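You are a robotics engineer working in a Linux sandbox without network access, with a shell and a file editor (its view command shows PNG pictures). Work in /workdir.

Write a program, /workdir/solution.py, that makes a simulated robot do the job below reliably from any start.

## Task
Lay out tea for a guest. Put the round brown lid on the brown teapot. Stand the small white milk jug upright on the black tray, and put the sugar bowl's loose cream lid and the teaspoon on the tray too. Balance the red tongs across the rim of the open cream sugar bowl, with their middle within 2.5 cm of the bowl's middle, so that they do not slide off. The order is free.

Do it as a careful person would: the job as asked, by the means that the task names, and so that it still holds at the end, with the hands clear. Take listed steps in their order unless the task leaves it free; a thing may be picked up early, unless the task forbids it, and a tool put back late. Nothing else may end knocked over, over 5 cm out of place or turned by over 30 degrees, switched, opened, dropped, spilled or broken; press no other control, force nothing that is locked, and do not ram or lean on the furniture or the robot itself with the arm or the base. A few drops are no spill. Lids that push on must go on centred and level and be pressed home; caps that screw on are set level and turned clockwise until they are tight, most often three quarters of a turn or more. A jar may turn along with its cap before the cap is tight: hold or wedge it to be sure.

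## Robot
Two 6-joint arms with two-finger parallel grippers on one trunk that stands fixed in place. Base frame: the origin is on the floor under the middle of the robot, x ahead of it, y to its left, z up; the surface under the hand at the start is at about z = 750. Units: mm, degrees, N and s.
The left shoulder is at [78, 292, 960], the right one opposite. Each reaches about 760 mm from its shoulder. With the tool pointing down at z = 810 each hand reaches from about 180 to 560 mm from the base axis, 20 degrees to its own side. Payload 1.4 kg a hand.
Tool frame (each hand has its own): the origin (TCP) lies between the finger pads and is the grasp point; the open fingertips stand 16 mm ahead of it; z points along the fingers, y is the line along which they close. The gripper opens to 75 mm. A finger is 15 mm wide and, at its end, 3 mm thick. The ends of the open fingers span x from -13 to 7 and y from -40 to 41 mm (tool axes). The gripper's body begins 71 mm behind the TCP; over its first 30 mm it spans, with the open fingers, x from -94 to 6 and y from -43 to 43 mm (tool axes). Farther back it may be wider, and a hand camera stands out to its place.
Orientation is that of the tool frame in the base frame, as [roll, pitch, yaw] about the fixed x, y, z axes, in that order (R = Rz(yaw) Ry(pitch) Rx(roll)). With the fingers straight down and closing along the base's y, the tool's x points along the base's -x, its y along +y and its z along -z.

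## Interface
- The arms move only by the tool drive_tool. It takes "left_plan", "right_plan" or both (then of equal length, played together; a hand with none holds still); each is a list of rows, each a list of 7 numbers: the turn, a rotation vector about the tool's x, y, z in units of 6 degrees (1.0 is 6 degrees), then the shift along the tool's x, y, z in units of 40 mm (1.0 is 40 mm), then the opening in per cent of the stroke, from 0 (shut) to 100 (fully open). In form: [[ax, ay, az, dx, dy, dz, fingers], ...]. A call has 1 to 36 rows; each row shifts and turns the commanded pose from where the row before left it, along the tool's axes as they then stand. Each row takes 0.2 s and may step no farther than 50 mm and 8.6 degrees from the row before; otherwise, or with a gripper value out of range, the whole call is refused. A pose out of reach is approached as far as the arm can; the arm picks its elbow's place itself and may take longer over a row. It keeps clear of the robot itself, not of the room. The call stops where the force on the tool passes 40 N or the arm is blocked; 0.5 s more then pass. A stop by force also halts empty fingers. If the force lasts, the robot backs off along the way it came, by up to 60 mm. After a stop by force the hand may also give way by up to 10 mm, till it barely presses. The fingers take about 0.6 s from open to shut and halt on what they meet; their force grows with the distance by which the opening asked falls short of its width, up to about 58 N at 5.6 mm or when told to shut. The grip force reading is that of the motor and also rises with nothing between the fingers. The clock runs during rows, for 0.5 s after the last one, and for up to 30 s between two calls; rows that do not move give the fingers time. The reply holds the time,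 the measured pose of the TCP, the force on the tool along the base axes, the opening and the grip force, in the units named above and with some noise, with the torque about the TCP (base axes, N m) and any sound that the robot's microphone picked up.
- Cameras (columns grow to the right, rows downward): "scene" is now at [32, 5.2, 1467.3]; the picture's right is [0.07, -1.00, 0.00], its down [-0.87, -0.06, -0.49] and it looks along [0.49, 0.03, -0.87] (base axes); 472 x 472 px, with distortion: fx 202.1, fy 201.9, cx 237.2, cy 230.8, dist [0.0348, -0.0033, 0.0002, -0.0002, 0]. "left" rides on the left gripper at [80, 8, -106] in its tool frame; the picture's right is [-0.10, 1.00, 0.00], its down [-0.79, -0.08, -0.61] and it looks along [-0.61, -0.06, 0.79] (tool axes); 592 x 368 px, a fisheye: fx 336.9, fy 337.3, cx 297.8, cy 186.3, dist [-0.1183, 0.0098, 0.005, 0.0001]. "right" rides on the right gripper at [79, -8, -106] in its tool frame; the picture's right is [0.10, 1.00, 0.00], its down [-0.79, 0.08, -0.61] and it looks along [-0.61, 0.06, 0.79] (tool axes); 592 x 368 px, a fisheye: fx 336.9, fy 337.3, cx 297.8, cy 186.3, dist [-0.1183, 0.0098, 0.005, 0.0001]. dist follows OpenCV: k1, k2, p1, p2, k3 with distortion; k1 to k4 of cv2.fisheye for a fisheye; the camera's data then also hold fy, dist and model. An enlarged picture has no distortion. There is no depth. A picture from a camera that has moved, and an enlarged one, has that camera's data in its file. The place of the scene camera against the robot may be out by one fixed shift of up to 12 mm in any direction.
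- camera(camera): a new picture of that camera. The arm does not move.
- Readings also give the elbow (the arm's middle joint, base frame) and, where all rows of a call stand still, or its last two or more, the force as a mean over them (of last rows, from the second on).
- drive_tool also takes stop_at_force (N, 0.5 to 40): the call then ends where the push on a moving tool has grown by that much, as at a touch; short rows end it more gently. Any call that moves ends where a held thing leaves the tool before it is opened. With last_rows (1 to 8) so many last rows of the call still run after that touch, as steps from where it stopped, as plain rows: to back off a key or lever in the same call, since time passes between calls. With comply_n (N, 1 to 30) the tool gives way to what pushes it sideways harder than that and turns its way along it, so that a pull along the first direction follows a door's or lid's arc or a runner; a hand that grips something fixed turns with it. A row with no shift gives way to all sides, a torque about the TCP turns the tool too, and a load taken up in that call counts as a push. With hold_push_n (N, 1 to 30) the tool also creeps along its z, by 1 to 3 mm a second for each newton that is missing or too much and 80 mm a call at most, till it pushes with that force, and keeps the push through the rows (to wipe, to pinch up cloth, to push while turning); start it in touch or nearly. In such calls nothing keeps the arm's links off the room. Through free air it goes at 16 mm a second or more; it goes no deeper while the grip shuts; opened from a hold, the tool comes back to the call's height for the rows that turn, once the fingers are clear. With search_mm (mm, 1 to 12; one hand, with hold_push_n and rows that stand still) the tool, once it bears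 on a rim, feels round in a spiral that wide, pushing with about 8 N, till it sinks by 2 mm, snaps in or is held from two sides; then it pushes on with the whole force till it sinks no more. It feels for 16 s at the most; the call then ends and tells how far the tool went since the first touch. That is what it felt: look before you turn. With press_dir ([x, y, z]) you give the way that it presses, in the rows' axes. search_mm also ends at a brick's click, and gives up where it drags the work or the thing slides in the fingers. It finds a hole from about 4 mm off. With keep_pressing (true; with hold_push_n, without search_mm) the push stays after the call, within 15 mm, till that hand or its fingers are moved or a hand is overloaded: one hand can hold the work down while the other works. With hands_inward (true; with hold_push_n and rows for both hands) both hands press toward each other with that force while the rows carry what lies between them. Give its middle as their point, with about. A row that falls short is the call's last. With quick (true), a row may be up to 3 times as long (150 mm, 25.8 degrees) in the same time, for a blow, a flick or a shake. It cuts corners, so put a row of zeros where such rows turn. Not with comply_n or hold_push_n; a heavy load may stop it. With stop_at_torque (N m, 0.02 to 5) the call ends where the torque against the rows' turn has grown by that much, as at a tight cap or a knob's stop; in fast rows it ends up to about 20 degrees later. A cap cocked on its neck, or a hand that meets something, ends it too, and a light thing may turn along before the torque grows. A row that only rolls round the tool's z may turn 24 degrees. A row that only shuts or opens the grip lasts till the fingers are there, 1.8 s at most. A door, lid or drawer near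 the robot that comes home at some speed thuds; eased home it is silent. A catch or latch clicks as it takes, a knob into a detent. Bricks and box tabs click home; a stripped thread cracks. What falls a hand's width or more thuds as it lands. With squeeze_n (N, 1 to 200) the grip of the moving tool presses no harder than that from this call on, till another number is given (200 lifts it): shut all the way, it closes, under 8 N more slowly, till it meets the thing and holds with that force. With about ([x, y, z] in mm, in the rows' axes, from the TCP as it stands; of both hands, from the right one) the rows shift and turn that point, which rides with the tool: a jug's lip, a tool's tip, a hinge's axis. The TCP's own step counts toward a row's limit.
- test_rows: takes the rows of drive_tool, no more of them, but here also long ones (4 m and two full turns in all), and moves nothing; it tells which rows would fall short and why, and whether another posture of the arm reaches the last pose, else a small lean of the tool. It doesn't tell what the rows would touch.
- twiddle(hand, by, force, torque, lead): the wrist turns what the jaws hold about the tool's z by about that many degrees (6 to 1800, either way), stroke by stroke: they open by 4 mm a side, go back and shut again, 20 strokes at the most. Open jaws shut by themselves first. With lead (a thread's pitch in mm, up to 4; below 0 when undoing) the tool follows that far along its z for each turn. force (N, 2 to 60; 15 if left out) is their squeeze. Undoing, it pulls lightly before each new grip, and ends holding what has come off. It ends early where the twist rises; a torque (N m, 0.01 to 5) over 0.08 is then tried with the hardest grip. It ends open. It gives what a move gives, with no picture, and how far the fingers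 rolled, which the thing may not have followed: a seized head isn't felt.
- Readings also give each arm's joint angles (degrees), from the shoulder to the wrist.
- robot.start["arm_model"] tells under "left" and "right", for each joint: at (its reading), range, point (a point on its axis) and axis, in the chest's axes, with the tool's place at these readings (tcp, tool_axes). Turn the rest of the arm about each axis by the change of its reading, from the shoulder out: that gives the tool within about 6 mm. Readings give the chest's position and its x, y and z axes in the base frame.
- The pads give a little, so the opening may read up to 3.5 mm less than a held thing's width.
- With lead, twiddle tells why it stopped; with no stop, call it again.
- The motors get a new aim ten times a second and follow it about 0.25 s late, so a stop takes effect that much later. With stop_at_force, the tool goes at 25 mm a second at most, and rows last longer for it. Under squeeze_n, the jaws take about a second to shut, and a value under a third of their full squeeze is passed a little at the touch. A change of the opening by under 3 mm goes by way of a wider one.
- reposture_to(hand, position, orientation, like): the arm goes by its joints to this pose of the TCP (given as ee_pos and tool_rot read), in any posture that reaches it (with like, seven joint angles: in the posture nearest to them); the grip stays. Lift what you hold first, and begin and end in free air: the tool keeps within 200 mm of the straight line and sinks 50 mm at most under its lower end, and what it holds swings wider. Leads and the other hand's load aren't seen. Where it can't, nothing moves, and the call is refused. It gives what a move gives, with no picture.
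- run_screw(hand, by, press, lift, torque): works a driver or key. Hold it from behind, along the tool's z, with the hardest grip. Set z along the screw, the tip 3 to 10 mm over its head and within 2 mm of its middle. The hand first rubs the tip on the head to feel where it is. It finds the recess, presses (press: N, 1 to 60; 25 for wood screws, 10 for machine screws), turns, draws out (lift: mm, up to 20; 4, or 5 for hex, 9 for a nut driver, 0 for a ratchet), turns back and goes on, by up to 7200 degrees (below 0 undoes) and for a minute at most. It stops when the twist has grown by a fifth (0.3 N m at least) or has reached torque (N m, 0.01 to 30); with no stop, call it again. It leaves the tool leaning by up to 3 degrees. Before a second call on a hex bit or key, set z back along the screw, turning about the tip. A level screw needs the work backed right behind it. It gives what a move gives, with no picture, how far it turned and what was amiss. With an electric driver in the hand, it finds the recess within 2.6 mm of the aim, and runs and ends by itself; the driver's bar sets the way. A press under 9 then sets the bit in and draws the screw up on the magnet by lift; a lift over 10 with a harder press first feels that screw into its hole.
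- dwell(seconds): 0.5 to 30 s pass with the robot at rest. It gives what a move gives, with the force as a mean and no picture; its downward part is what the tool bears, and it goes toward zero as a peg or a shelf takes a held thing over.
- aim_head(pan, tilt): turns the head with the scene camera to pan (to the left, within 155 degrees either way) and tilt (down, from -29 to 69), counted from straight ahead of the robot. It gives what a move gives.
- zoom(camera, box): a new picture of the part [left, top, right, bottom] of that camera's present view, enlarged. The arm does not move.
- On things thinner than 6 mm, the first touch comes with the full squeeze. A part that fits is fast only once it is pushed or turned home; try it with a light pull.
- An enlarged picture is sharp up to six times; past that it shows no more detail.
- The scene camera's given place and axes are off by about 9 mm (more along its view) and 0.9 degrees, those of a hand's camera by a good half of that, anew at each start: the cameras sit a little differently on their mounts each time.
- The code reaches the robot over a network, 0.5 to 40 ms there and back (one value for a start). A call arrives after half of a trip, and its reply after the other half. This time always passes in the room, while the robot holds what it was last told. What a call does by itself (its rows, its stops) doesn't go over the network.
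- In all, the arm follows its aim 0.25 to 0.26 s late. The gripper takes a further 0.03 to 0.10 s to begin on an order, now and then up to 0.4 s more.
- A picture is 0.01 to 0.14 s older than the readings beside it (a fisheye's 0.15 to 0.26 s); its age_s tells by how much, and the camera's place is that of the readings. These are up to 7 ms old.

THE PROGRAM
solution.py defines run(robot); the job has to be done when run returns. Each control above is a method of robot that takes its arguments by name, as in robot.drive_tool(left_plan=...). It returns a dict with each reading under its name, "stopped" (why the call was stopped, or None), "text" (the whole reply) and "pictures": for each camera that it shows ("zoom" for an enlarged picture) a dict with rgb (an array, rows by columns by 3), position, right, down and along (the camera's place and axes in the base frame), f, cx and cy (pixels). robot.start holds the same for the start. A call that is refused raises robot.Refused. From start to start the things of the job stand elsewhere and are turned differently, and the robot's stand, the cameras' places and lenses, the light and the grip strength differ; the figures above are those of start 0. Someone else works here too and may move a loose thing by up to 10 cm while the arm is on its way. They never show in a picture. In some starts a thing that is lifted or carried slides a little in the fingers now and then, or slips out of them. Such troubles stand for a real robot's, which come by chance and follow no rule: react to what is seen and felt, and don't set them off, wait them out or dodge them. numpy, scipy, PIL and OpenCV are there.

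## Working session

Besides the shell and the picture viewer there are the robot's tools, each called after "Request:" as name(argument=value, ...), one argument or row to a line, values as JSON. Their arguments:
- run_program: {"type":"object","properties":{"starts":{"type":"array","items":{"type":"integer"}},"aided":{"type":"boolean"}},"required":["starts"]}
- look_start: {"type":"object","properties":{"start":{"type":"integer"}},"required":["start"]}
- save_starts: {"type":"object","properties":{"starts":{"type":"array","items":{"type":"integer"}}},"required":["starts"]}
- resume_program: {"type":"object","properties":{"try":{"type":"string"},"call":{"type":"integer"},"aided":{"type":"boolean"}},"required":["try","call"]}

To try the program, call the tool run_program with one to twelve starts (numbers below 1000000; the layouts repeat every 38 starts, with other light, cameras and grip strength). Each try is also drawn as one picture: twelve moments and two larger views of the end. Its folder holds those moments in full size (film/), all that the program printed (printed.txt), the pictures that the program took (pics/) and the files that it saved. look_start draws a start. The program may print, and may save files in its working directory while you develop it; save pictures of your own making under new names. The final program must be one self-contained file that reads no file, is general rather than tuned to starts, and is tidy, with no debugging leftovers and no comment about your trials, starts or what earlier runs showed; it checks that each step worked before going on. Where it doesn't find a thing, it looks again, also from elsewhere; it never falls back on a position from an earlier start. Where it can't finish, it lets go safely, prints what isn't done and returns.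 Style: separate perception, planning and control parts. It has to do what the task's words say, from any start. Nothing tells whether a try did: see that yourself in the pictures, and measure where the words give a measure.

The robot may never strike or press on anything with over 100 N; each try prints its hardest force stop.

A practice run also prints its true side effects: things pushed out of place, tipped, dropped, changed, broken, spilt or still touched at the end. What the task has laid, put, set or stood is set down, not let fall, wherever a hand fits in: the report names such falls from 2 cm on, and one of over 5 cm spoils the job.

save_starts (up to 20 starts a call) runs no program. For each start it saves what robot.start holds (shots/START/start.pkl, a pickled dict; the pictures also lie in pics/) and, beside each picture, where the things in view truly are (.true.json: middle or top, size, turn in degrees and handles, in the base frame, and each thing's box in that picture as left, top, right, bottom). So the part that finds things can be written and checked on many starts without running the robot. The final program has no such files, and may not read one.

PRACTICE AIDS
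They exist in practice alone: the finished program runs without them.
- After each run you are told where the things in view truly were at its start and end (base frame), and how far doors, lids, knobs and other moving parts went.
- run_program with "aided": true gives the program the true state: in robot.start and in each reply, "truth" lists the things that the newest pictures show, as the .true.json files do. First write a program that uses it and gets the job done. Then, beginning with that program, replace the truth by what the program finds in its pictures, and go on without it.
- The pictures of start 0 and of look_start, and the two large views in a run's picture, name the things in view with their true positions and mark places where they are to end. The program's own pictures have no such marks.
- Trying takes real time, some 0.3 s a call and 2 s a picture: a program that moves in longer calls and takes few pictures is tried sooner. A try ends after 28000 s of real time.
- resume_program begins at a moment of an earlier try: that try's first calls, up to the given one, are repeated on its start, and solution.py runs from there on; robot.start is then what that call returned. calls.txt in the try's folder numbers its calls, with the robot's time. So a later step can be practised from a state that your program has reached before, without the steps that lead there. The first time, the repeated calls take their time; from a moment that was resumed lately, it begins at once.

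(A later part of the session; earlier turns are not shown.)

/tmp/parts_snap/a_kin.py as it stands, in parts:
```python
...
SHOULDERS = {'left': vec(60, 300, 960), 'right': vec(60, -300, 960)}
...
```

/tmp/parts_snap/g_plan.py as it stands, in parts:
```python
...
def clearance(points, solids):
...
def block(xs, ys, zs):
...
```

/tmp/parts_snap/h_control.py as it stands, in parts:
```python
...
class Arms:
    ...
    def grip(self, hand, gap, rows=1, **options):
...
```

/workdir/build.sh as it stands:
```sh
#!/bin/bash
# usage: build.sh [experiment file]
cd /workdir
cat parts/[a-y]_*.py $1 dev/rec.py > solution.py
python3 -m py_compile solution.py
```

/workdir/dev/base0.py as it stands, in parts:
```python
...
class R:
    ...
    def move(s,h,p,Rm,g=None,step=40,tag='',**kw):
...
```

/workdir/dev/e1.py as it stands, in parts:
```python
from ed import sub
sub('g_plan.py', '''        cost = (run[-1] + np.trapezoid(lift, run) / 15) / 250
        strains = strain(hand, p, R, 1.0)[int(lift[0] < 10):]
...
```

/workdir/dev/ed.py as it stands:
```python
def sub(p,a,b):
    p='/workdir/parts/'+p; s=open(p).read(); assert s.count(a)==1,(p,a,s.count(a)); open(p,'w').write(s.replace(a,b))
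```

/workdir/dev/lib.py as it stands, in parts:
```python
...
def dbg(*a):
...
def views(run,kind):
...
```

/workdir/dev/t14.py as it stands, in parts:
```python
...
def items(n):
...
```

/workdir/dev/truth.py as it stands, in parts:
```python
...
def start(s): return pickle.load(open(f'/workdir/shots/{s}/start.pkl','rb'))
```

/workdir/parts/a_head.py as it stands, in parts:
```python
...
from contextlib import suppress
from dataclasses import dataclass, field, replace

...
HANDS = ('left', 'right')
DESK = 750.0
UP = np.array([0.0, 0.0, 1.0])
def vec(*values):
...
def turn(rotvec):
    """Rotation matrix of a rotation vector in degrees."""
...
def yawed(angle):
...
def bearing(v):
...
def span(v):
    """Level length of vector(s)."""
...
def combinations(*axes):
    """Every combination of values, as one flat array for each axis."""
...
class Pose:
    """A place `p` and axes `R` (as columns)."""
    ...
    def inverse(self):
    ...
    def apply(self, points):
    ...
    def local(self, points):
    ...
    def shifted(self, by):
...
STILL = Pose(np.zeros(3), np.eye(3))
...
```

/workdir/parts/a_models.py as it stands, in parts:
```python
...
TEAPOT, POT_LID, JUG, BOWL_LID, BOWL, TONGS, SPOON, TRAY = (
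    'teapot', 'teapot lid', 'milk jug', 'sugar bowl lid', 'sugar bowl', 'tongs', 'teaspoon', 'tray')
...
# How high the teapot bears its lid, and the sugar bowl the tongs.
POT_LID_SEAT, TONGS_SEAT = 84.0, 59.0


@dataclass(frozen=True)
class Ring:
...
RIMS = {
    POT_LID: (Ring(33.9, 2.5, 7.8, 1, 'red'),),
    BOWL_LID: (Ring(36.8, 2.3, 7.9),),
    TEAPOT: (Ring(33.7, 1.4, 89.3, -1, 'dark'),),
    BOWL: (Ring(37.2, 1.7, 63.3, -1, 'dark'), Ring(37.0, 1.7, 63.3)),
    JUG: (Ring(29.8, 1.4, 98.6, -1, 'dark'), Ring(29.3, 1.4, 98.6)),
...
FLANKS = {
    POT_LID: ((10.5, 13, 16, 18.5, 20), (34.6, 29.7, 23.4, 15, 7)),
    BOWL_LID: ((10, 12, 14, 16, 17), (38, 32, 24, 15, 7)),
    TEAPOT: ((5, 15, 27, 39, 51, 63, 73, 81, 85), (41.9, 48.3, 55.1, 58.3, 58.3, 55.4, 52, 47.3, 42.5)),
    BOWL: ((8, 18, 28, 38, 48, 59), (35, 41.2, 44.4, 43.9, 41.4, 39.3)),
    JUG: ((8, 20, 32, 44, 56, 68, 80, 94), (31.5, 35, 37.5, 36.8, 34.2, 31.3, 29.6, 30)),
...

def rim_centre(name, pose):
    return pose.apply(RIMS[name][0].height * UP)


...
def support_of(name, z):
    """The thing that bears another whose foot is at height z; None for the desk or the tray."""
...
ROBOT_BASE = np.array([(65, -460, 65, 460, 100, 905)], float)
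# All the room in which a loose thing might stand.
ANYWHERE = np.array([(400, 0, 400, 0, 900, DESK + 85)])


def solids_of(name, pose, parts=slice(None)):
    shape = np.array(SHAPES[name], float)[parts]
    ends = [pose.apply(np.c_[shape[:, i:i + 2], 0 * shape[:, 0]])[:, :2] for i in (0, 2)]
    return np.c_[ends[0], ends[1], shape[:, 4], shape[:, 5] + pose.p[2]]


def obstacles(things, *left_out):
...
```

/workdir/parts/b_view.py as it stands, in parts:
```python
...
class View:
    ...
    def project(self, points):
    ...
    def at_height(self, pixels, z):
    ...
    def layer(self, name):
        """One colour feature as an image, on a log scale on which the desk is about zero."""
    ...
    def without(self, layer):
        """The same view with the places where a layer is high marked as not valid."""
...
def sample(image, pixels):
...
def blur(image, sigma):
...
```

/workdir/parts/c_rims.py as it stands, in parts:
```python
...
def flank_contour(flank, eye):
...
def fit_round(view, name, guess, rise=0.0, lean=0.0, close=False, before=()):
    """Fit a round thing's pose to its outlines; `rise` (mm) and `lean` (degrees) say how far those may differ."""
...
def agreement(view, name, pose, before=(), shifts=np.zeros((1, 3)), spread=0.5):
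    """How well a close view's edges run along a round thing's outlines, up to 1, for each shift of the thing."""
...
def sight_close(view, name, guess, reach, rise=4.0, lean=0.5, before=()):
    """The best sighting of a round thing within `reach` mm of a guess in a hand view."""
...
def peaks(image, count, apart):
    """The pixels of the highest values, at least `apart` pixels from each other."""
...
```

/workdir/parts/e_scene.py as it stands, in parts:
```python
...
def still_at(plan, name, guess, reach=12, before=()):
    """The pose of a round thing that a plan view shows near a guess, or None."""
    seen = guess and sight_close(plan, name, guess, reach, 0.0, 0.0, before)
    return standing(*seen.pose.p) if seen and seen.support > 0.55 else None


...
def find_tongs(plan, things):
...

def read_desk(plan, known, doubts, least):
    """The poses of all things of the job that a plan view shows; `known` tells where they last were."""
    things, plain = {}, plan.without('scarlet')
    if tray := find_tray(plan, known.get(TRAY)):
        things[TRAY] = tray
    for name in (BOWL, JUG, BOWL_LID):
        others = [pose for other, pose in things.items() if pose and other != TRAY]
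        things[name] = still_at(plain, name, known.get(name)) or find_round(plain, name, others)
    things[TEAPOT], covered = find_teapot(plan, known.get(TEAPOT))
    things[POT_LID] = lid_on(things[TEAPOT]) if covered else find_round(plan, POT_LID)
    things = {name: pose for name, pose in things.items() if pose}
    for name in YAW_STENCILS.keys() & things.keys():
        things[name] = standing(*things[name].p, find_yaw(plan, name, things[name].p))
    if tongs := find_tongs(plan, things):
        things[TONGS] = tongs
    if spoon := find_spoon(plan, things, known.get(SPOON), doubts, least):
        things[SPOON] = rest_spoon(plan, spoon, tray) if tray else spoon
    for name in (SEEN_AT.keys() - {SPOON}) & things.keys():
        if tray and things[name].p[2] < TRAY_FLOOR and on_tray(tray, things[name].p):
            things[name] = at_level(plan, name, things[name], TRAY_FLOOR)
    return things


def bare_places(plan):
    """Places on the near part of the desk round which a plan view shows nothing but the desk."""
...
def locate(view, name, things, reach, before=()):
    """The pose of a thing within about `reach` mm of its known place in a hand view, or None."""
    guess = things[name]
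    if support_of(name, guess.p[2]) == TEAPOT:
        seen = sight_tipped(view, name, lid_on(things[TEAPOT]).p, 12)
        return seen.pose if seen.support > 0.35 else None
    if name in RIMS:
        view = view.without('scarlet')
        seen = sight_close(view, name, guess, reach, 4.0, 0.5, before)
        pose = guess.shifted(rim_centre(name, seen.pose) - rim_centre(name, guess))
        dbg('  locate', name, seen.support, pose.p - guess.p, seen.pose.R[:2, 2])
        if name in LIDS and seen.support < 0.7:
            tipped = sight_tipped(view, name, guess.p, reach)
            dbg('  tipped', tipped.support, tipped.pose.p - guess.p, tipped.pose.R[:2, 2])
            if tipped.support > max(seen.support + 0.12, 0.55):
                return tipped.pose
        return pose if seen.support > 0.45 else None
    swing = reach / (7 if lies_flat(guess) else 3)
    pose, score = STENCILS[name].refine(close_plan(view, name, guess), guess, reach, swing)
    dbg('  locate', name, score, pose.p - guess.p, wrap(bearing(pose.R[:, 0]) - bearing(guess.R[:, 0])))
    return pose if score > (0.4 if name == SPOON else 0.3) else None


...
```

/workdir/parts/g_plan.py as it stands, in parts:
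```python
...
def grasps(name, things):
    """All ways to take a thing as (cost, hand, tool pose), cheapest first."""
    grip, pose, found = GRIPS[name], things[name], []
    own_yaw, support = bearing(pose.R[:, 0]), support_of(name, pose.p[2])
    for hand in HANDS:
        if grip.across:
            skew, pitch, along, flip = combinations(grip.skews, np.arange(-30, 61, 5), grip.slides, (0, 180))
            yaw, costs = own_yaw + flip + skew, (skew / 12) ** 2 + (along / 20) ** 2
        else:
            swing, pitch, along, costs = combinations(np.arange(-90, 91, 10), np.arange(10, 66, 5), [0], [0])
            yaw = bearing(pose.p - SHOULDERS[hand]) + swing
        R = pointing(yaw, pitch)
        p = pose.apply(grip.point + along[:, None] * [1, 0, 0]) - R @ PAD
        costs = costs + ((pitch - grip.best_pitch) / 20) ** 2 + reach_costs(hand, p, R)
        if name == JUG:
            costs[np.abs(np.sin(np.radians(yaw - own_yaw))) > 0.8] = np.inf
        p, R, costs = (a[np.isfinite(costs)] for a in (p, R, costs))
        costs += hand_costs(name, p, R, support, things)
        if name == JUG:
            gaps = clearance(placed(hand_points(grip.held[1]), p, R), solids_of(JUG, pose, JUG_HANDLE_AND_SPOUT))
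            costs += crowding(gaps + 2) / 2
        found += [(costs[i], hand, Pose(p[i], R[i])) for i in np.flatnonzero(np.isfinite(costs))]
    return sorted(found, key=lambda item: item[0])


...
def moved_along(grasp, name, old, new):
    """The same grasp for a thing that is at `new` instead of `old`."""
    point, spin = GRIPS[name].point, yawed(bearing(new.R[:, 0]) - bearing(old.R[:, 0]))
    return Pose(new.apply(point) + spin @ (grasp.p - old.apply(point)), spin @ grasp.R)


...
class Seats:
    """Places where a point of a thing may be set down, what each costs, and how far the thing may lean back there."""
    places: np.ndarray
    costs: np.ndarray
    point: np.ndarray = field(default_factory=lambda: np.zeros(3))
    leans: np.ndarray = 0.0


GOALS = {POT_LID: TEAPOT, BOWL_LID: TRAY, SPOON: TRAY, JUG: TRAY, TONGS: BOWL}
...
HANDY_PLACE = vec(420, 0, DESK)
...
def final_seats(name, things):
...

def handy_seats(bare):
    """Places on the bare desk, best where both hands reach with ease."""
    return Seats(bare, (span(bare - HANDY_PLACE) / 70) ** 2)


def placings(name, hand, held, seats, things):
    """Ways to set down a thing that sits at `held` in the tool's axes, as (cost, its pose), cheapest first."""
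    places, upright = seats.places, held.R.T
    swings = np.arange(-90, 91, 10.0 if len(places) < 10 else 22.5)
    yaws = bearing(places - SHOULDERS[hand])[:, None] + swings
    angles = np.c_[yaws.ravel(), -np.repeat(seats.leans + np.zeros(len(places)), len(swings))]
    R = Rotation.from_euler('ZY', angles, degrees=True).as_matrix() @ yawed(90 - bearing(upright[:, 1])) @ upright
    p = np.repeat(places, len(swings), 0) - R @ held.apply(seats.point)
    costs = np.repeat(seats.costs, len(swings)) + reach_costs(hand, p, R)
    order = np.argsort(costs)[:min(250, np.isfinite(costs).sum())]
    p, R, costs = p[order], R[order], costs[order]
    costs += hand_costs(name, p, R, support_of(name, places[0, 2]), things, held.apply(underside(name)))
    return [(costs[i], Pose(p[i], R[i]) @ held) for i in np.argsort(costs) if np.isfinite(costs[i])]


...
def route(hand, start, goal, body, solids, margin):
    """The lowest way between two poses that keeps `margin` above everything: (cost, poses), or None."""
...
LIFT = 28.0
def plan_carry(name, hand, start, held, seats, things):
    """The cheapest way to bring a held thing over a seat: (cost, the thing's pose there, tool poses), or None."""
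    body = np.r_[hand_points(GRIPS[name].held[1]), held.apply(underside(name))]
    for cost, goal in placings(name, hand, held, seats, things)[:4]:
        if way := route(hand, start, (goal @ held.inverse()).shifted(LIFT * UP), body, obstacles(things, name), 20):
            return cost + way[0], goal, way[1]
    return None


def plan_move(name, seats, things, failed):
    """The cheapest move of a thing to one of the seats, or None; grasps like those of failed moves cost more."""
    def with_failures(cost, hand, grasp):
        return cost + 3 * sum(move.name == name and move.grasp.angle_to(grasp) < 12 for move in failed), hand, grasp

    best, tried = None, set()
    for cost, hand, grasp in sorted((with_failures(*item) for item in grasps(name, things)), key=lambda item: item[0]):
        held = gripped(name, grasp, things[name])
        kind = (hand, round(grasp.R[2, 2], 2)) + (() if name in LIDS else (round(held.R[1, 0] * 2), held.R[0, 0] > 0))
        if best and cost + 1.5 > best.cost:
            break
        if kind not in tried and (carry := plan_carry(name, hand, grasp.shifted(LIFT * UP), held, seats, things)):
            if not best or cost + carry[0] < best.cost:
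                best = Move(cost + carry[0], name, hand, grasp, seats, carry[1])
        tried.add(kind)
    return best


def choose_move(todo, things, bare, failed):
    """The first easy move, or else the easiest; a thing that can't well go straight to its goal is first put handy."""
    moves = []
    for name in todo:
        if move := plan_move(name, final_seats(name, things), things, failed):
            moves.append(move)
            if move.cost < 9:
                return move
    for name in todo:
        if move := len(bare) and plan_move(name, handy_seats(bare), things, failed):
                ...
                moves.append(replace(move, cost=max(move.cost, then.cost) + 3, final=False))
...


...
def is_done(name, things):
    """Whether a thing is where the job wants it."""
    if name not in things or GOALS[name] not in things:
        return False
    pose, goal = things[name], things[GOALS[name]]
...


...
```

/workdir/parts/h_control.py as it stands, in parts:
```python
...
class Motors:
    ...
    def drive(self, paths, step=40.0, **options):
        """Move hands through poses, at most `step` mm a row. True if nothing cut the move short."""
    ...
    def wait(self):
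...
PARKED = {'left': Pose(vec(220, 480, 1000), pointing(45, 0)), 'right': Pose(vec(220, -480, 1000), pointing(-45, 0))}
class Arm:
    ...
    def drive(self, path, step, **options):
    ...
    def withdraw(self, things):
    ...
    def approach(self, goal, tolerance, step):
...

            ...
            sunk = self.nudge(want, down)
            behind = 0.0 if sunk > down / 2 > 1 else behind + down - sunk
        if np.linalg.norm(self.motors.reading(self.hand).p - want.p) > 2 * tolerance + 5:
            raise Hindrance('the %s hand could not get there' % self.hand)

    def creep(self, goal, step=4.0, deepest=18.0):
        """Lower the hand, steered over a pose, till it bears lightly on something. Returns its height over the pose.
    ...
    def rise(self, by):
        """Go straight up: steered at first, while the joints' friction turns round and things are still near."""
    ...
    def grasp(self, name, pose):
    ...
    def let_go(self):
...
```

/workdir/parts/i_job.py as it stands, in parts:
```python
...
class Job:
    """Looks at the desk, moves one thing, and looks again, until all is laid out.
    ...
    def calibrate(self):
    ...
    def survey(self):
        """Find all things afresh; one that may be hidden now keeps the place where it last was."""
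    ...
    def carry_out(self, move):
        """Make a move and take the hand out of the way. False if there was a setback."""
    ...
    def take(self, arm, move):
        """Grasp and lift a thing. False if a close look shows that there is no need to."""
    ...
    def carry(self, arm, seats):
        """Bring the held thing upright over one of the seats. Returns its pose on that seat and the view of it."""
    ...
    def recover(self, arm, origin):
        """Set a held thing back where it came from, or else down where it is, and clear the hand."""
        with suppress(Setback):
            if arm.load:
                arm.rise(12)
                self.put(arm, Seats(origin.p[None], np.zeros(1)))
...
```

View /workdir/v/a.png

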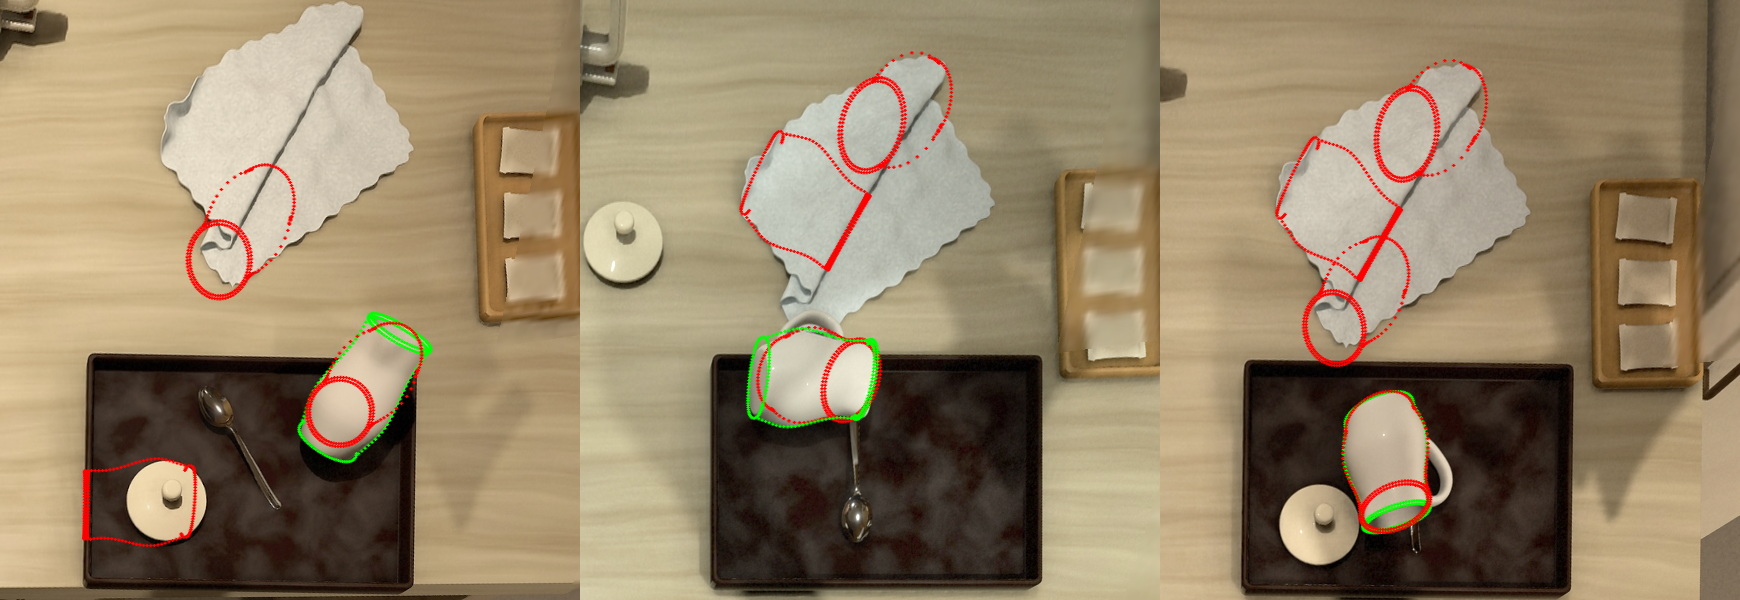

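```bash
cd /workdir/dev; python3 - <<'E'
from ed import sub
sub('a_models.py','''def rim_centre(name, pose):''','''def has_fallen(name, pose):
    return name == JUG and pose.R[2, 2] < 0.9


def yaw_of(pose):
    """The way that a thing's x axis points, or would point if the thing weren't tipped about its y axis."""
    return bearing(pose.R[:, 1]) - 90


def rim_centre(name, pose):''')
sub('a_models.py','''def solids_of(name, pose, parts=slice(None)):
''','''def solids_of(name, pose, parts=slice(None)):
    if has_fallen(name, pose):
        foot, mouth = pose.apply(vec((0, 0, 35), (0, 0, 65)))
        return vec((*foot[:2], *mouth[:2], 55, max(foot[2], mouth[2]) + 42))
''')
sub('e_scene.py','''def read_desk(plan, known, doubts, least):''','''def jug_votes(plan, pose, shifts):
    """How well a plan view bears out the jug's flanks, with china between them, for each shift of a pose."""
    points, normals = flank_contour(FLANKS[JUG], pose.local(plan.pose.p))
    inside, outside = (sample(plan.layer('china'), plan.project(pose.apply(points + by * normals) + shifts[:, None]))
                       for by in (-7, 5))
    return np.mean(inside - outside, -1) / 2 + agreement(plan, JUG, pose, (), shifts, 2.0)


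def find_fallen_jug(plan, doubts):
    """The pose of a jug that lies or leans on its handle, with its x axis pointing down; or None."""
    china, best, least = plan.layer('china'), None, 0.85
    shifts = block(np.arange(-28, 29, 4), np.arange(-28, 29, 4), [0])
    axes = [yawed(yaw) @ turn([0, tilt, 0]) for yaw in range(0, 360, 12) for tilt in (40, 68, 96)]
    for pixel in peaks(blur(china, 14) - blur(china, 45), 6, 60):
        guesses = [Pose(plan.at_height(pixel, DESK + 42)[0] - 40 * R[:, 2], R) for R in axes]
        votes = np.array([jug_votes(plan, guess, shifts) for guess in guesses])
        for i in np.argsort(-votes.max(1))[:3]:
            pose = fit_round(plan, JUG, guesses[i].shifted(shifts[votes[i].argmax()]), 2.0, 8.0, True).pose
            score = jug_votes(plan, pose, np.zeros((1, 3)))[0]
            if score > least and has_fallen(JUG, pose) and all(span(pose.p - place) > 25 for place in doubts):
                best, least = pose, score
    dbg('  fallen', least, best and best.p, best and best.R[:, 2])
    return best


def read_desk(plan, known, doubts, least):''')
sub('e_scene.py','''    if tongs := find_tongs(plan, things):''','''    if JUG not in things and (jug := find_fallen_jug(plan, doubts)):
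        things[JUG] = jug
    if tongs := find_tongs(plan, things):''')
sub('e_scene.py',"seen = guess and sight_close(plan, name, guess, reach, 0.0, 0.0, before)","seen = guess and not has_fallen(name, guess) and sight_close(plan, name, guess, reach, 0.0, 0.0, before)")
sub('e_scene.py','''    if name in RIMS:
        view = view.without('scarlet')''','''    if has_fallen(name, guess):
        seen = sight_close(view, name, guess, reach, 6.0, 6.0)
        dbg('  locate fallen', seen.support, seen.pose.apply(78 * UP) - guess.apply(78 * UP), seen.pose.R[:, 2])
        return seen.pose if seen.support > 0.35 else None
    if name in RIMS:
        view = view.without('scarlet')''')
sub('g_plan.py','''    own_yaw, support = bearing(pose.R[:, 0]), support_of(name, pose.p[2])
    for hand in HANDS:
        if grip.across:
            skew, pitch, along, flip = combinations(grip.skews, np.arange(-30, 61, 5), grip.slides, (0, 180))''','''    own_yaw, support, fallen = yaw_of(pose), support_of(name, pose.p[2]), has_fallen(name, pose)
    for hand in HANDS:
        if grip.across or fallen:
            skew, pitch, along, flip = combinations(grip.skews, np.arange(-45, 61, 5), grip.slides, (0, 180))''')
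sub('g_plan.py','''        if name == JUG:
            gaps =''','''        if name == JUG and not fallen:
            gaps =''')
sub('g_plan.py',"yawed(bearing(new.R[:, 0]) - bearing(old.R[:, 0]))","yawed(yaw_of(new) - yaw_of(old))")
sub('g_plan.py',"round(grasp.R[2, 2], 2))","round(grasp.R[2, 0], 2))")
sub('g_plan.py',"    if name not in things or GOALS[name] not in things:\n","    if name not in things or GOALS[name] not in things or has_fallen(name, things[name]):\n")
E
cat > t95.py <<'E'
from lib import *
o=[o for o in views('043_start406','plan') if o['i']>270][0]
things=dict(o['things']); things.pop(JUG,None)
for place in (vec(410,-220,797),vec(470,-120,797),vec(500,-40,792),vec(400,-330,797),vec(580,-40,792)):
    row=[]
    for yaw in range(0,360,20):
        R=yawed(yaw)@turn([0,96,0]); T={k:v for k,v in things.items() if k in (TRAY,TEAPOT,BOWL)}; T[JUG]=Pose(place-40*R[:,2],R)
        m=plan_move(JUG,final_seats(JUG,T),T,[])
        row.append('%d:-'%yaw if m is None else '%d:%s%.0f(%.0f)'%(yaw,m.hand[0],-np.degrees(np.arcsin(m.grasp.R[2,0])),m.cost))
    print(place,' '.join(row))
E
time python3 t95.py
```

```text
[ 410. -220.  797.] 0:- 20:- 40:- 60:r-20(22) 80:r-25(14) 100:r-30(12) 120:r40(6) 140:r40(5) 160:r45(4) 180:r45(4) 200:r45(3) 220:r40(4) 240:r40(5) 260:r40(6) 280:r-30(11) 300:r-25(13) 320:r-20(21) 340:-
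[ 470. -120.  797.] 0:- 20:- 40:- 60:- 80:- 100:- 120:r40(11) 140:r45(10) 160:r45(9) 180:r45(8) 200:r40(5) 220:r40(5) 240:r45(5) 260:r45(7) 280:r45(10) 300:- 320:- 340:-
[500. -40. 792.] 0:- 20:- 40:- 60:- 80:l-30(16) 100:- 120:- 140:r45(10) 160:r50(15) 180:r45(12) 200:r40(8) 220:r50(7) 240:r45(14) 260:r45(15) 280:r40(10) 300:- 320:- 340:-
[ 400. -330.  797.] 0:- 20:- 40:r-20(22) 60:r-25(14) 80:r-30(11) 100:r45(6) 120:r40(5) 140:r45(4) 160:r45(4) 180:r40(8) 200:r45(8) 220:r45(9) 240:r45(10) 260:r-30(15) 280:r-30(15) 300:r-25(18) 320:- 340:-
[580. -40. 792.] 0:- 20:- 40:- 60:- 80:- 100:- 120:- 140:r55(21) 160:r45(15) 180:r40(10) 200:r40(7) 220:r45(7) 240:r50(13) 260:r45(16) 280:- 300:- 320:- 340:-
real	0m19.214s
user	0m17.406s
sys	0m0.799s
```

```bash
cd /workdir/dev; python3 - <<'E'
from ed import sub
sub('a_models.py','''# All the room in which a loose thing might stand.
ANYWHERE = np.array([(400, 0, 400, 0, 900, DESK + 85)])''','''# The desk top, and all the room over it in which a loose thing might stand.
DESK_TOP, ANYWHERE = (vec((400, 0, 400, 0, 900, DESK + top)) for top in (0, 85))''')
sub('g_plan.py','''    """Places where a point of a thing may be set down, what each costs, and how far the thing may lean back there."""
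    places: np.ndarray
    costs: np.ndarray
    point: np.ndarray = field(default_factory=lambda: np.zeros(3))
    leans: np.ndarray = 0.0
''','''    """Places where a point of a thing may be set down, what each costs, and how far the thing leans back there.

    `swing` is the hand's yaw against the line from its shoulder, where that isn't free.
    """
    places: np.ndarray
    costs: np.ndarray
    point: tuple = (0, 0, 0)
    leans: np.ndarray = 0.0
    swing: float = None
''')
sub('a_head.py',"import dataclass, field, replace","import dataclass, replace")
sub('g_plan.py','''def handy_seats(bare):
    """Places on the bare desk, best where both hands reach with ease."""
    return Seats(bare, (span(bare - HANDY_PLACE) / 70) ** 2)
''','''def handy_seats(name, things, bare):
    """Sets of places on the bare desk, best where both hands reach with ease.

    A fallen jug whose mouth points away from the robot can't be turned upright; it is laid down again turned aside.
    """
    costs = (span(bare - HANDY_PLACE) / 70) ** 2
    if has_fallen(name, things[name]):
        return [Seats(bare + JUG_BELLY, costs, JUG_BELLY, -JUG_TILT, swing) for swing in (-105, -90, 90, 105)]
    return [Seats(bare, costs)]
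''')
sub('g_plan.py',"    swings = np.arange(-90, 91, 10.0 if len(places) < 10 else 22.5)\n","    swings = [seats.swing] if seats.swing else np.arange(-90, 91, 10.0 if len(places) < 10 else 22.5)\n")
sub('g_plan.py','''    for name in todo:
        if move := len(bare) and plan_move(name, handy_seats(bare), things, failed):
            if then := plan_move(name, final_seats(name, things), {**things, name: move.goal}, failed):
                moves.append(replace(move, cost=max(move.cost, then.cost) + 3, final=False))
''','''    for name in todo:
        for seats in handy_seats(name, things, bare):
            if move := len(bare) and plan_move(name, seats, things, failed):
                if then := plan_move(name, final_seats(name, things), {**things, name: move.goal}, failed):
                    moves.append(replace(move, cost=max(move.cost, then.cost) + 3, final=False))
''')
sub('g_plan.py','''    for cost, goal in placings(name, hand, held, seats, things)[:4]:
        if way := route(hand, start, (goal @ held.inverse()).shifted(LIFT * UP), body, obstacles(things, name), 20):''','''    solids = np.r_[obstacles(things, name), DESK_TOP]
    for cost, goal in placings(name, hand, held, seats, things)[:4]:
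        if way := route(hand, start, (goal @ held.inverse()).shifted(LIFT * UP), body, solids, 20):''')
sub('a_models.py','''POT_LID_SEAT, TONGS_SEAT = 84.0, 59.0
''','''POT_LID_SEAT, TONGS_SEAT = 84.0, 59.0
# The middle of the jug's belly, which is as far from its foot as from its side, and the tilt at which the jug lies.
JUG_BELLY, JUG_TILT = vec(0, 0, 37), 96
''')
sub('e_scene.py',"for tilt in (40, 68, 96)]","for tilt in (40, 68, JUG_TILT)]")
sub('e_scene.py',"- 40 * R[:, 2], R)","- R @ JUG_BELLY, R)")
sub('i_job.py',"            if arm.load:\n                arm.rise(12)","            if arm.load and not has_fallen(arm.load, origin):\n                arm.rise(12)")
sub('h_control.py',"            behind = 0.0 if sunk > down / 2 > 1 else behind + down - sunk\n","            behind = 0.0 if sunk > down / 2 > 1 else max(behind + down - max(sunk, 0), -6)\n")
E
cat > t95.py <<'E'
from lib import *
o=[o for o in views('043_start406','plan') if o['i']>270][0]
things=dict(o['things']); things.pop(JUG,None); bare=bare_places(o['view'])
P=(vec(410,-220,797),vec(470,-120,797),vec(500,-40,792),vec(400,-330,797),vec(580,-40,792),vec(630,-40,792))
for place in P[int(sys.argv[1])::2]:
    row=[]
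    for yaw in range(0,360,30):
        R=yawed(yaw)@turn([0,96,0]); T={k:v for k,v in things.items() if k in (TRAY,TEAPOT,BOWL)}; T[JUG]=Pose(place-40*R[:,2],R)
        m=choose_move([JUG],T,bare,[])
        row.append('%d:-'%yaw if m is None else '%d:%s%.0f(%.0f)%s'%(yaw,m.hand[0],-np.degrees(np.arcsin(m.grasp.R[2,0])),m.cost,'' if m.final else '*%d'%m.seats.swing))
    print(place,' '.join(row))
E
time (python3 t95.py 0 & python3 t95.py 1; wait)
```

```text
Traceback (most recent call last):
  File "/workdir/dev/t95.py", line 1, in <module>
    from lib import *
  File "/workdir/dev/lib.py", line 3, in <module>
    for _f in sorted(glob.glob('/workdir/parts/[a-y]_*.py')): exec(compile(open(_f).read(),_f,'exec'))
                                                              ~~~~^^^^^^^^^^^^^^^^^^^^^^^^^^^^^^^^^^^^
  File "/workdir/parts/f_calib.py", line 15, in <module>
    class ArmModel:
  File "/workdir/parts/f_calib.py", line 19, in ArmModel
    errors: np.ndarray = field(default_factory=ARM_MEAN.copy)
                         ^^^^^
NameError: name 'field' is not defined
Traceback (most recent call last):
  File "/workdir/dev/t95.py", line 1, in <module>
    from lib import *
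  File "/workdir/dev/lib.py", line 3, in <module>
    for _f in sorted(glob.glob('/workdir/parts/[a-y]_*.py')): exec(compile(open(_f).read(),_f,'exec'))
                                                              ~~~~^^^^^^^^^^^^^^^^^^^^^^^^^^^^^^^^^^^^
  File "/workdir/parts/f_calib.py", line 15, in <module>
    class ArmModel:
  File "/workdir/parts/f_calib.py", line 19, in ArmModel
    errors: np.ndarray = field(default_factory=ARM_MEAN.copy)
                         ^^^^^
NameError: name 'field' is not defined

real	0m0.613s
user	0m1.064s
sys	0m0.098s
```

```bash
cd /workdir/dev; python3 - <<'E'
from ed import sub
sub('a_head.py',"import dataclass, replace","import dataclass, field, replace")
E
time (python3 t95.py 0 & python3 t95.py 1; wait)
```

```text
[ 470. -120.  797.] 0:r10(14)*-105 30:r10(14)*-105 60:r10(14)*-105 90:r10(14)*-105 120:r40(13) 150:r45(11) 180:r45(10) 210:r40(7) 240:r45(7) 270:r45(11) 300:r10(14)*-105 330:r10(14)*-105
[ 400. -330.  797.] 0:r10(14)*-105 30:r10(14)*-105 60:r10(14)*-105 90:r-30(12) 120:r40(6) 150:r45(4) 180:r40(8) 210:r45(9) 240:r45(10) 270:r10(14)*-105 300:r10(14)*-105 330:r10(14)*-105
[630. -40. 792.] 0:- 30:- 60:- 90:- 120:- 150:r50(14) 180:r40(10) 210:r50(8) 240:r40(10) 270:- 300:- 330:l55(31)*-90
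[ 410. -220.  797.] 0:r10(14)*-105 30:r10(14)*-105 60:r10(14)*-105 90:r-25(13) 120:r40(8) 150:r45(6) 180:r45(5) 210:r45(5) 240:r40(6) 270:r45(7) 300:r-25(14) 330:r10(14)*-105
[500. -40. 792.] 0:r25(16)*-105 30:r25(14)*-105 60:r25(14)*-105 90:r25(14)*-105 120:- 150:r45(17) 180:r45(14) 210:r50(8) 240:r45(16) 270:r45(14) 300:l35(12)*-90 330:r25(15)*-105
[580. -40. 792.] 0:r35(15)*-105 30:r35(14)*-105 60:- 90:l-40(25) 120:- 150:r45(18) 180:r40(12) 210:r50(8) 240:r50(14) 270:r50(15) 300:l45(12)*-90 330:l45(12)*-90
real	0m34.713s
user	1m4.780s
sys	0m1.308s
```

```bash
cd /workdir/dev; python3 - <<'E'
from ed import sub
sub('g_plan.py','''        return [Seats(bare + JUG_BELLY, costs, JUG_BELLY, -JUG_TILT, swing) for swing in (-105, -90, 90, 105)]''','''        return [Seats(bare + JUG_BELLY, costs, JUG_BELLY, lean * JUG_TILT, swing)
                for lean, swing in ((1, None), (-1, -105), (-1, -90), (-1, 90), (-1, 105))]''')
E
cat > e37.py <<'E'


def _topple(self, rng):
    for _ in range(40):
        tray = self.things[TRAY]
        if rng.random() < 0.65: place = tray.apply(vec(rng.uniform(-125, 125), rng.uniform(-70, 80), 5))
        else: place = vec(rng.uniform(400, 580), rng.uniform(-120, 60), DESK)
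        if clearance(place[None] + 5 * UP, obstacles(self.things, JUG, TRAY)) < 55: continue
        lean = rng.choice([-48, 42]); swing = float(rng.uniform(-80, 80))
        if place[0] + 110 * np.cos(np.radians(bearing(place - SHOULDERS['right']) + swing)) * -np.sign(lean) < tray.p[0] - 110: continue
        seats = Seats(place[None] + 55 * UP, np.zeros(1), (0, 0, 45), lean, swing)
        if (move := plan_move(JUG, seats, self.things, [])) and move.cost < 22:
            dbg('TOPPLE', place, lean, swing)
            arm = self.arms[move.hand]
            try:
                self.take(arm, move)
                goal, view = self.carry(arm, seats)
                arm.creep(goal @ arm.held.inverse())
                arm.let_go(); self.motors.wait(); self.motors.wait(); arm.rise(60)
            except Setback as why:
                dbg('topple failed', why); self.recover(arm, self.things.get(JUG, STILL))
            arm.withdraw(self.things)
            return True
def _work(self):
    rng = np.random.default_rng(int(self.robot.start['pictures']['scene']['f'] * 1000))
    self.motors.drive({hand: [PARKED[hand]] for hand in HANDS})
    self.robot.aim_head(pan=8, tilt=56)
    self.calibrate()
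    self.survey()
    self.searches = 9
    for cycle in range(4):
        if not _topple(self, rng): break
        self.settled = set(); self.failed = []; self.empty_places = []; self.things.pop(JUG, None)
        self.survey()
        print('cycle', cycle, self.things.get(JUG) and (self.things[JUG].apply(JUG_BELLY).round(), round(yaw_of(self.things[JUG])), round(np.degrees(np.arccos(self.things[JUG].R[2, 2])))))
        for k in range(5):
            move = choose_move([JUG], self.things, self.bare, self.failed) if JUG in self.things else None
            if move is None: break
            self.carry_out(move); self.survey()
            if JUG in self.settled: break
        print('  ->', JUG in self.settled, k + 1)
        if JUG not in self.settled: break
Job.work = _work
E
cd ..; ./build.sh dev/e37.py
```

```text
(no output)
```

Request:
run_program(
  starts=[1,2,4],
  aided=true,
)

```text
start 1: the program ran to its end; ended at 945 s after 862 calls; force stops 0; side effects: none; picture: runs/044_start1/film.png
truly, at the start (base frame, mm): teapot lid middle [594.0, 215.0, 770.0], turned 63.0 degrees; teapot middle [636.0, 390.0, 797.0], turned -94.0 degrees; milk jug middle [571.0, -52.0, 800.0], turned 175.0 degrees; tea tray top [410.0, -270.0, 755.0], turned -90.0 degrees; sugar bowl lid middle [530.0, 67.0, 768.0], turned -153.0 degrees; teaspoon middle [325.0, -16.0, 757.0], turned -54.0 degrees; tongs middle [451.0, 282.0, 765.0], turned -90.0 degrees; sugar bowl middle [295.0, 130.0, 782.0], turned 0.0 degrees; leather tray middle [410.0, -270.0, 761.0], turned -90.0 degrees; top desk drawer middle [459.0, 80.0, 613.0], slid to 0.0 (shut 0.0, open 360.0); mobile phone middle [613.0, 579.0, 755.0], turned -84.0 degrees
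truly, at the end (base frame, mm): teapot lid middle [594.0, 215.0, 770.0], turned 63.0 degrees; teapot middle [636.0, 390.0, 797.0], turned -94.0 degrees; milk jug middle [397.0, -354.0, 805.0], turned -173.0 degrees; tea tray top [410.0, -270.0, 755.0], turned -90.0 degrees; sugar bowl lid middle [530.0, 67.0, 768.0], turned -153.0 degrees; teaspoon middle [321.0, -17.0, 757.0], turned -59.0 degrees; tongs middle [451.0, 282.0, 765.0], turned -90.0 degrees; sugar bowl middle [295.0, 130.0, 782.0], turned 0.0 degrees; leather tray middle [410.0, -270.0, 761.0], turned -90.0 degrees; tea bag middle [547.0, -510.0, 760.0]
truly, parts that move: top desk drawer slides from 0 (shut) to 360 (open) mm: 0 at the start, 0 to 0 on the way, 0 at the end; kettle lid turns from 0 (shut) to 80 (open) degrees: 0 at the start, 0 to 0 on the way, 0 at the end; kettle switch turns from 0 (shut) to 14 (open) degrees: 0 at the start, 0 to 0 on the way, 0 at the end; desk light switch rocker turns from -7 (shut) to 7 (open) degrees: 7 at the start, 7 to 7 on the way, 7 at the end; kettle lid button slides from 0 (shut) to 3 (open) mm: -0 at the start, -0 to -0 on the way, -0 at the end; middle desk drawer slides from 0 (shut) to 360 (open) mm: 0 at the start, 0 to 0 on the way, 0 at the end
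cycle 0 (array([ 408., -283.,  801.]), -23, 93)
Moving the milk jug: the right arm was stopped.
  -> True 5
cycle 1 (array([ 331., -259.,  805.]), -107, 71)
  -> True 1
cycle 2 (array([527., -79., 792.]), -188, 91)
  -> True 2
cycle 3 (array([ 391., -343.,  808.]), 31, 70)
  -> True 1
Not done: the lid is not on the teapot; the sugar bowl's lid is not on the tray; the teaspoon is not on the tray; the tongs are not across the sugar bowl.

start 2: the program ran to its end; ended at 204 s after 173 calls; force stops 0; side effects: milk jug broken; milk jug was dropped, not set down; milk jug was let fall 6095 cm into its place; picture: runs/044_start2/film.png
truly, at the start (base frame, mm): teapot lid middle [569.0, 174.0, 770.0], turned 92.0 degrees; teapot middle [537.0, 357.0, 797.0], turned -48.0 degrees; milk jug middle [558.0, -60.0, 800.0], turned 0.0 degrees; tea tray top [410.0, -270.0, 755.0], turned -90.0 degrees; sugar bowl lid middle [576.0, 59.0, 768.0], turned -18.0 degrees; teaspoon middle [377.0, -30.0, 757.0], turned 147.0 degrees; tongs middle [325.0, 305.0, 765.0], turned -90.0 degrees; sugar bowl middle [364.0, 96.0, 782.0], turned 119.0 degrees; leather tray middle [410.0, -270.0, 761.0], turned -90.0 degrees; top desk drawer middle [459.0, 80.0, 613.0], slid to 0.0 (shut 0.0, open 360.0)
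truly, at the end (base frame, mm): teapot lid middle [569.0, 174.0, 770.0], turned 92.0 degrees; teapot middle [537.0, 357.0, 797.0], turned -48.0 degrees; milk jug middle [8021.0, -12632.0, -59958.0], turned 149.0 degrees; tea tray top [410.0, -270.0, 755.0], turned -90.0 degrees; sugar bowl lid middle [576.0, 59.0, 768.0], turned -18.0 degrees; teaspoon middle [377.0, -30.0, 757.0], turned 147.0 degrees; tongs middle [325.0, 305.0, 765.0], turned -90.0 degrees; sugar bowl middle [364.0, 96.0, 782.0], turned 119.0 degrees; leather tray middle [410.0, -270.0, 761.0], turned -90.0 degrees; tea bag middle [547.0, -510.0, 760.0]
truly, parts that move: top desk drawer slides from 0 (shut) to 360 (open) mm: 0 at the start, 0 to 0 on the way, 0 at the end; kettle lid turns from 0 (shut) to 80 (open) degrees: 0 at the start, 0 to 0 on the way, 0 at the end; kettle switch turns from 0 (shut) to 14 (open) degrees: 0 at the start, 0 to 0 on the way, 0 at the end; desk light switch rocker turns from -7 (shut) to 7 (open) degrees: 7 at the start, 7 to 7 on the way, 7 at the end; kettle lid button slides from 0 (shut) to 3 (open) mm: -0 at the start, -0 to -0 on the way, -0 at the end
cycle 0 (array([557.,  57., 793.]), -189, 40)
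Moving the milk jug: the hand camera does not find the milk jug.
Moving the milk jug: the fingers do not hold the milk jug.
Moving the milk jug: the hand camera does not find the milk jug.
  -> False 4
Not done: the lid is not on the teapot; the sugar bowl's lid is not on the tray; the teaspoon is not on the tray; the milk jug is not on the tray; the tongs are not across the sugar bowl.

start 4: the program ran to its end; ended at 299 s after 266 calls; force stops 0; side effects: milk jug tipped; picture: runs/044_start4/film.png
truly, at the start (base frame, mm): teapot lid middle [543.0, 207.0, 770.0], turned -59.0 degrees; teapot middle [584.0, 436.0, 797.0], turned -60.0 degrees; milk jug middle [558.0, -10.0, 800.0], turned 0.0 degrees; tea tray top [377.0, -231.0, 755.0], turned -92.0 degrees; sugar bowl lid middle [579.0, 92.0, 768.0], turned -21.0 degrees; teaspoon middle [397.0, 38.0, 757.0], turned 168.0 degrees; tongs middle [384.0, 453.0, 765.0], turned -90.0 degrees; sugar bowl middle [327.0, 227.0, 782.0], turned -96.0 degrees; leather tray middle [377.0, -231.0, 761.0], turned -92.0 degrees; top desk drawer middle [459.0, 130.0, 613.0], slid to 0.0 (shut 0.0, open 360.0)
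truly, at the end (base frame, mm): teapot lid middle [543.0, 207.0, 770.0], turned -59.0 degrees; teapot middle [584.0, 436.0, 797.0], turned -60.0 degrees; milk jug middle [331.0, -145.0, 787.0], turned 148.0 degrees; tea tray top [376.0, -230.0, 755.0], turned -92.0 degrees; sugar bowl lid middle [579.0, 92.0, 768.0], turned -21.0 degrees; teaspoon middle [397.0, 38.0, 757.0], turned 168.0 degrees; tongs middle [384.0, 453.0, 765.0], turned -90.0 degrees; sugar bowl middle [327.0, 227.0, 782.0], turned -96.0 degrees; leather tray middle [376.0, -230.0, 761.0], turned -92.0 degrees; tea bag middle [547.0, -460.0, 760.0]
truly, parts that move: top desk drawer slides from 0 (shut) to 360 (open) mm: 0 at the start, 0 to 0 on the way, 0 at the end; kettle lid turns from 0 (shut) to 80 (open) degrees: 0 at the start, 0 to 0 on the way, 0 at the end; kettle switch turns from 0 (shut) to 14 (open) degrees: 0 at the start, 0 to 0 on the way, 0 at the end; kettle lid button slides from 0 (shut) to 3 (open) mm: -0 at the start, -0 to -0 on the way, -0 at the end; desk light switch rocker turns from -7 (shut) to 7 (open) degrees: 7 at the start, 7 to 7 on the way, 7 at the end
cycle 0 (array([563.,  77., 792.]), -180, 41)
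Moving the milk jug: the hand camera does not find the milk jug.
  -> True 2
cycle 1 (array([563.,  77., 792.]), -180, 41)
Moving the milk jug: the hand camera does not find the milk jug.
Stopped: cannot reshape array of size 0 into shape (0,2).
Not done: the lid is not on the teapot; the sugar bowl's lid is not on the tray; the teaspoon is not on the tray; the milk jug is not on the tray; the tongs are not across the sugar bowl.
```

```bash
cd /workdir; ls runs | tail -4; for s in 2 4; do echo "=== $s"; grep -v "nudge\|tongs\|spoon" runs/044_start$s/dbg.txt | cut -c1-170 | awk '/TOPPLE/{f=1} f' | awk '!/TRUE/ || NR%3==0' | head -75; done
```

```text
043_start459
044_start1
044_start2
044_start4
=== 2
40 35.1 TOPPLE [ 459.53 -317.19  755.  ] 42 14.67
43 50.7   locate milk jug 0.72 [-0.81 -0.63 -1.12] [0.   0.01]
48 54.2   locate milk jug 0.71 [ 0.55 -0.86  0.01] [0. 0.]
55 59.5 pad at [ 1.04 -0.46 10.98] 748.89
56 60.9 gap 61.4
58        TRUE milk jug [553. -63. 804.   1.] 0.0 
61        TRUE milk jug [558. -60. 819.   0.] 0.0 
65 67.1   held 0.59 [-2.09 -0.22  9.63] tilt [ 0.11 -0.25 -0.04]
65 67.1 carry 4.83 [ 488.96 -310.82  776.56] 8.15
68 75.5   held 0.71 [-0.89  0.03  7.22] tilt [ 0.01 -0.71 -0.  ]
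71        TRUE milk jug [ 465. -320.  849.   41.] -9.0 
74        TRUE milk jug [ 465. -320.  837.   41.] -9.0 
77        TRUE milk jug [ 464. -320.  825.   41.] -9.0 
81        TRUE milk jug [ 465. -321.  821.   43.] -9.0 
89        TRUE milk jug [ 437. -404.  790.   83.] -62.0 
99 98.3   fallen 1.04 [581.08  55.17 764.26] [-0.64  0.04  0.76]
99 98.3 MOVE milk jug right 8.09 True 40.0 [524.58  59.55 831.57] [ 436.82 -349.09  755.  ]
104 120.6   locate fallen 0.14 [-22.52  19.51   2.64] [-0.64  0.09  0.76]
104 120.6 SETBACK the hand camera does not find the milk jug
105 121.7       stop: ch, approached as far as the arm can: row 2 (row 2: the arm can't take that pose from this posture; short by 7.0 mm and 0.0 degrees)
right joints allow a turn about the tool's z of: [70.0, 0.0]
chest position: [-0.0, -0.1, 959.8]
chest axes: [[1.0, 0
115 126.5   fallen 0.93 [ 484.92 -362.07  787.52] [-0.81 -0.58 -0.05]
115 126.5 MOVE milk jug right 12.19 True 40.0 [ 416.49 -411.33  791.09] [ 382.61 -349.8   755.  ]
121 150.2   locate fallen 0.44 [13.19 21.87  1.86] [-0.84 -0.55 -0.05]
126 153.9   locate fallen 0.42 [0.68 0.43 1.98] [-0.82 -0.57 -0.02]
133 159.3 pad at [ 0.63  1.13 11.43] 788.98
134 160.2 gap 71.7
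134 160.2 SETBACK the fingers do not hold the milk jug
136        TRUE milk jug [ 431. -397.  790.   75.] -63.0 
139        TRUE milk jug [ 438. -401.  804.   76.] -63.0 
142        TRUE milk jug [ 202. -493.  994.   38.] -146.0 
151 169.0   fallen 0.85 None None
151 169.0 MOVE milk jug right 16.31 True 45.0 [ 429.75 -389.28  794.34] [ 399.29 -348.04  755.  ]
152        TRUE milk jug [  8021. -12632. -59958.     19.] 149.0 
157 193.8   locate fallen 0.18 [22.68 15.5  -6.54] [-0.83 -0.55 -0.04]
157 193.8 SETBACK the hand camera does not find the milk jug
173 203.1   fallen 0.85 None None
=== 4
40 34.0 TOPPLE [ 427.14 -175.46  755.  ] -48 -24.75
43 49.2   locate milk jug 0.86 [-1.6  -2.24  0.47] [-0.01 -0.  ]
50 54.2   locate milk jug 0.75 [ 1.14 -1.37 -0.44] [-0.02 -0.  ]
58 60.1 pad at [ 1.05 -0.02 10.83] 750.03
59 61.4 gap 60.5
62        TRUE milk jug [554. -13. 800.   1.] 0.0 
65        TRUE milk jug [550. -15. 802.   3.] 0.0 
68        TRUE milk jug [559. -10. 823.   0.] 0.0 
70 68.9   held 0.49 [-1.3   0.16  5.78] tilt [-0.1  -2.54  0.11]
70 68.9 carry 2.42 [ 393.88 -171.96  779.89] 46.41
71        TRUE milk jug [ 441. -171.  859.   50.] -24.0 
73 76.9   held 0.55 [-1.3   0.16  5.78] tilt [0. 0. 0.]
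75        TRUE milk jug [ 439. -171.  850.   51.] -24.0 
78        TRUE milk jug [ 440. -170.  841.   50.] -23.0 
81        TRUE milk jug [ 437. -172.  826.   51.] -24.0 
84        TRUE milk jug [ 439. -171.  816.   51.] -23.0 
87        TRUE milk jug [ 437. -171.  804.   51.] -24.0 
109 103.2   fallen 1.22 [587.48  76.66 764.5 ] [-0.66  0.01  0.75]
109 103.2 MOVE milk jug right 6.37 True 45.0 [528.93  77.17 830.18] [ 405.18 -320.92  755.  ]
113 125.2   locate fallen 0.16 [-18.6   20.15  -2.61] [-0.56  0.07  0.82]
113 125.2 SETBACK the hand camera does not find the milk jug
128 134.0   fallen 1.21 [ 383.56 -166.52  776.99] [ 0.66 -0.08  0.75]
128 134.0 MOVE milk jug right 2.69 True 10.0 [ 432.94 -172.74  845.43] [ 389.92 -279.79  755.  ]
133 155.8   locate fallen 0.63 [ 5.57 -4.69 -8.7 ] [ 0.67 -0.09  0.74]
139 159.9   locate fallen 0.67 [ 0.2  -1.41 -0.02] [ 0.68 -0.09  0.72]
147 165.8 pad at [ 0.52 -0.27 11.15] 770.36
148 166.9 gap 60.8
152        TRUE milk jug [ 431. -174.  804.   43.] -20.0 
155        TRUE milk jug [ 435. -173.  822.   42.] -20.0 
157 172.9   held 0.46 [-1.31 -1.23  9.34] tilt [-0.14 -6.77  0.08]
157 172.9 carry 2.11 [ 369.26 -318.48  755.  ] 0.04
158        TRUE milk jug [ 382. -306.  832.    6.] 7.0 
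160 181.3   held 0.56 [-1.31 -1.23  9.34] tilt [0. 0. 0.]
160 181.3   tray 0 0
160 181.3   tray 0 0
160 181.3   tray 3 3
160 181.3   tray 2 2
161        TRUE milk jug [ 390. -307.  830.    5.] 7.0 
164        TRUE milk jug [ 393. -306.  818.    4.] 7.0 
167        TRUE milk jug [ 394. -307.  806.    3.] 7.0 
169 189.3   touch 3.87
186 198.7 TOPPLE [ 409.86 -127.7   755.  ] 42 45.11
189 211.1   locate milk jug 0.79 [-1.52 -3.74 -1.15] [-0.01  0.01]
194 214.5   locate milk jug 0.74 [ 0.23 -1.27 -1.81] [-0.02  0.02]
202 220.3 pad at [-0.27  0.46 11.05] 752.05
203 221.6 gap 60.8
207        TRUE milk jug [ 396. -310.  818.    2.] 8.0 
210        TRUE milk jug [ 398. -310.  831.    1.] 8.0 
212 227.6   held 0.62 [-2.34 -0.33  9.14] tilt [-0.72 -0.66  0.2 ]
212 227.6 carry 7.96 [419.5  -99.17 776.56] 3.02
213        TRUE milk jug [ 404. -119.  850.   38.] 89.0 
215 235.5   held 0.74 [ 1.74 -0.01  9.55] tilt [ 0.08 -0.91 -0.01]
217        TRUE milk jug [ 410. -110.  842.   39.] 91.0 
220        TRUE milk jug [ 411. -108.  835.   40.] 92.0 
223        TRUE milk jug [ 410. -108.  822.   40.] 92.0 
230        TRUE milk jug [ 389. -156.  810.   76.] 141.0 
244 257.9   fallen 1.23 [587.44  76.48 764.68] [-0.66  0.01  0.75]
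244 257.9 MOVE milk jug right 6.37 True 45.0 [528.83  77.1  830.29] [ 403.85 -319.47  755.  ]
248 278.6   locate fallen 0.16 [-18.81  21.58  -2.15] [-0.69 -0.07  0.72]
248 278.6 SETBACK the hand camera does not find the milk jug
264 288.5 Traceback (most recent call last):
  File "solution.py", line 2183, in run
    job.work()
    ~~~~~~~~^^
  File "solution.py", line 2231, in _work
    self.carry_out(move); self.survey()
                          ~~~~~~~~~~~^^
  File "solution.py", line 1975, in survey
    seen = self.read(plan)
  File "solution.py", line 1970, in read
    return read_desk(plan, self.things, self.empty_places, 0.72 - 0.07 * self.searches * (SPOON not in self.things))
  File "solution.py", line 1029, in read_desk
    if JUG not in things and (jug := find_fallen_jug(plan, doubts)):
                                     ~~~~~~~~~~~~~~~^^^^^^^^^^^^^^
  File "solution.py", line 1009, in find_fallen_jug
```

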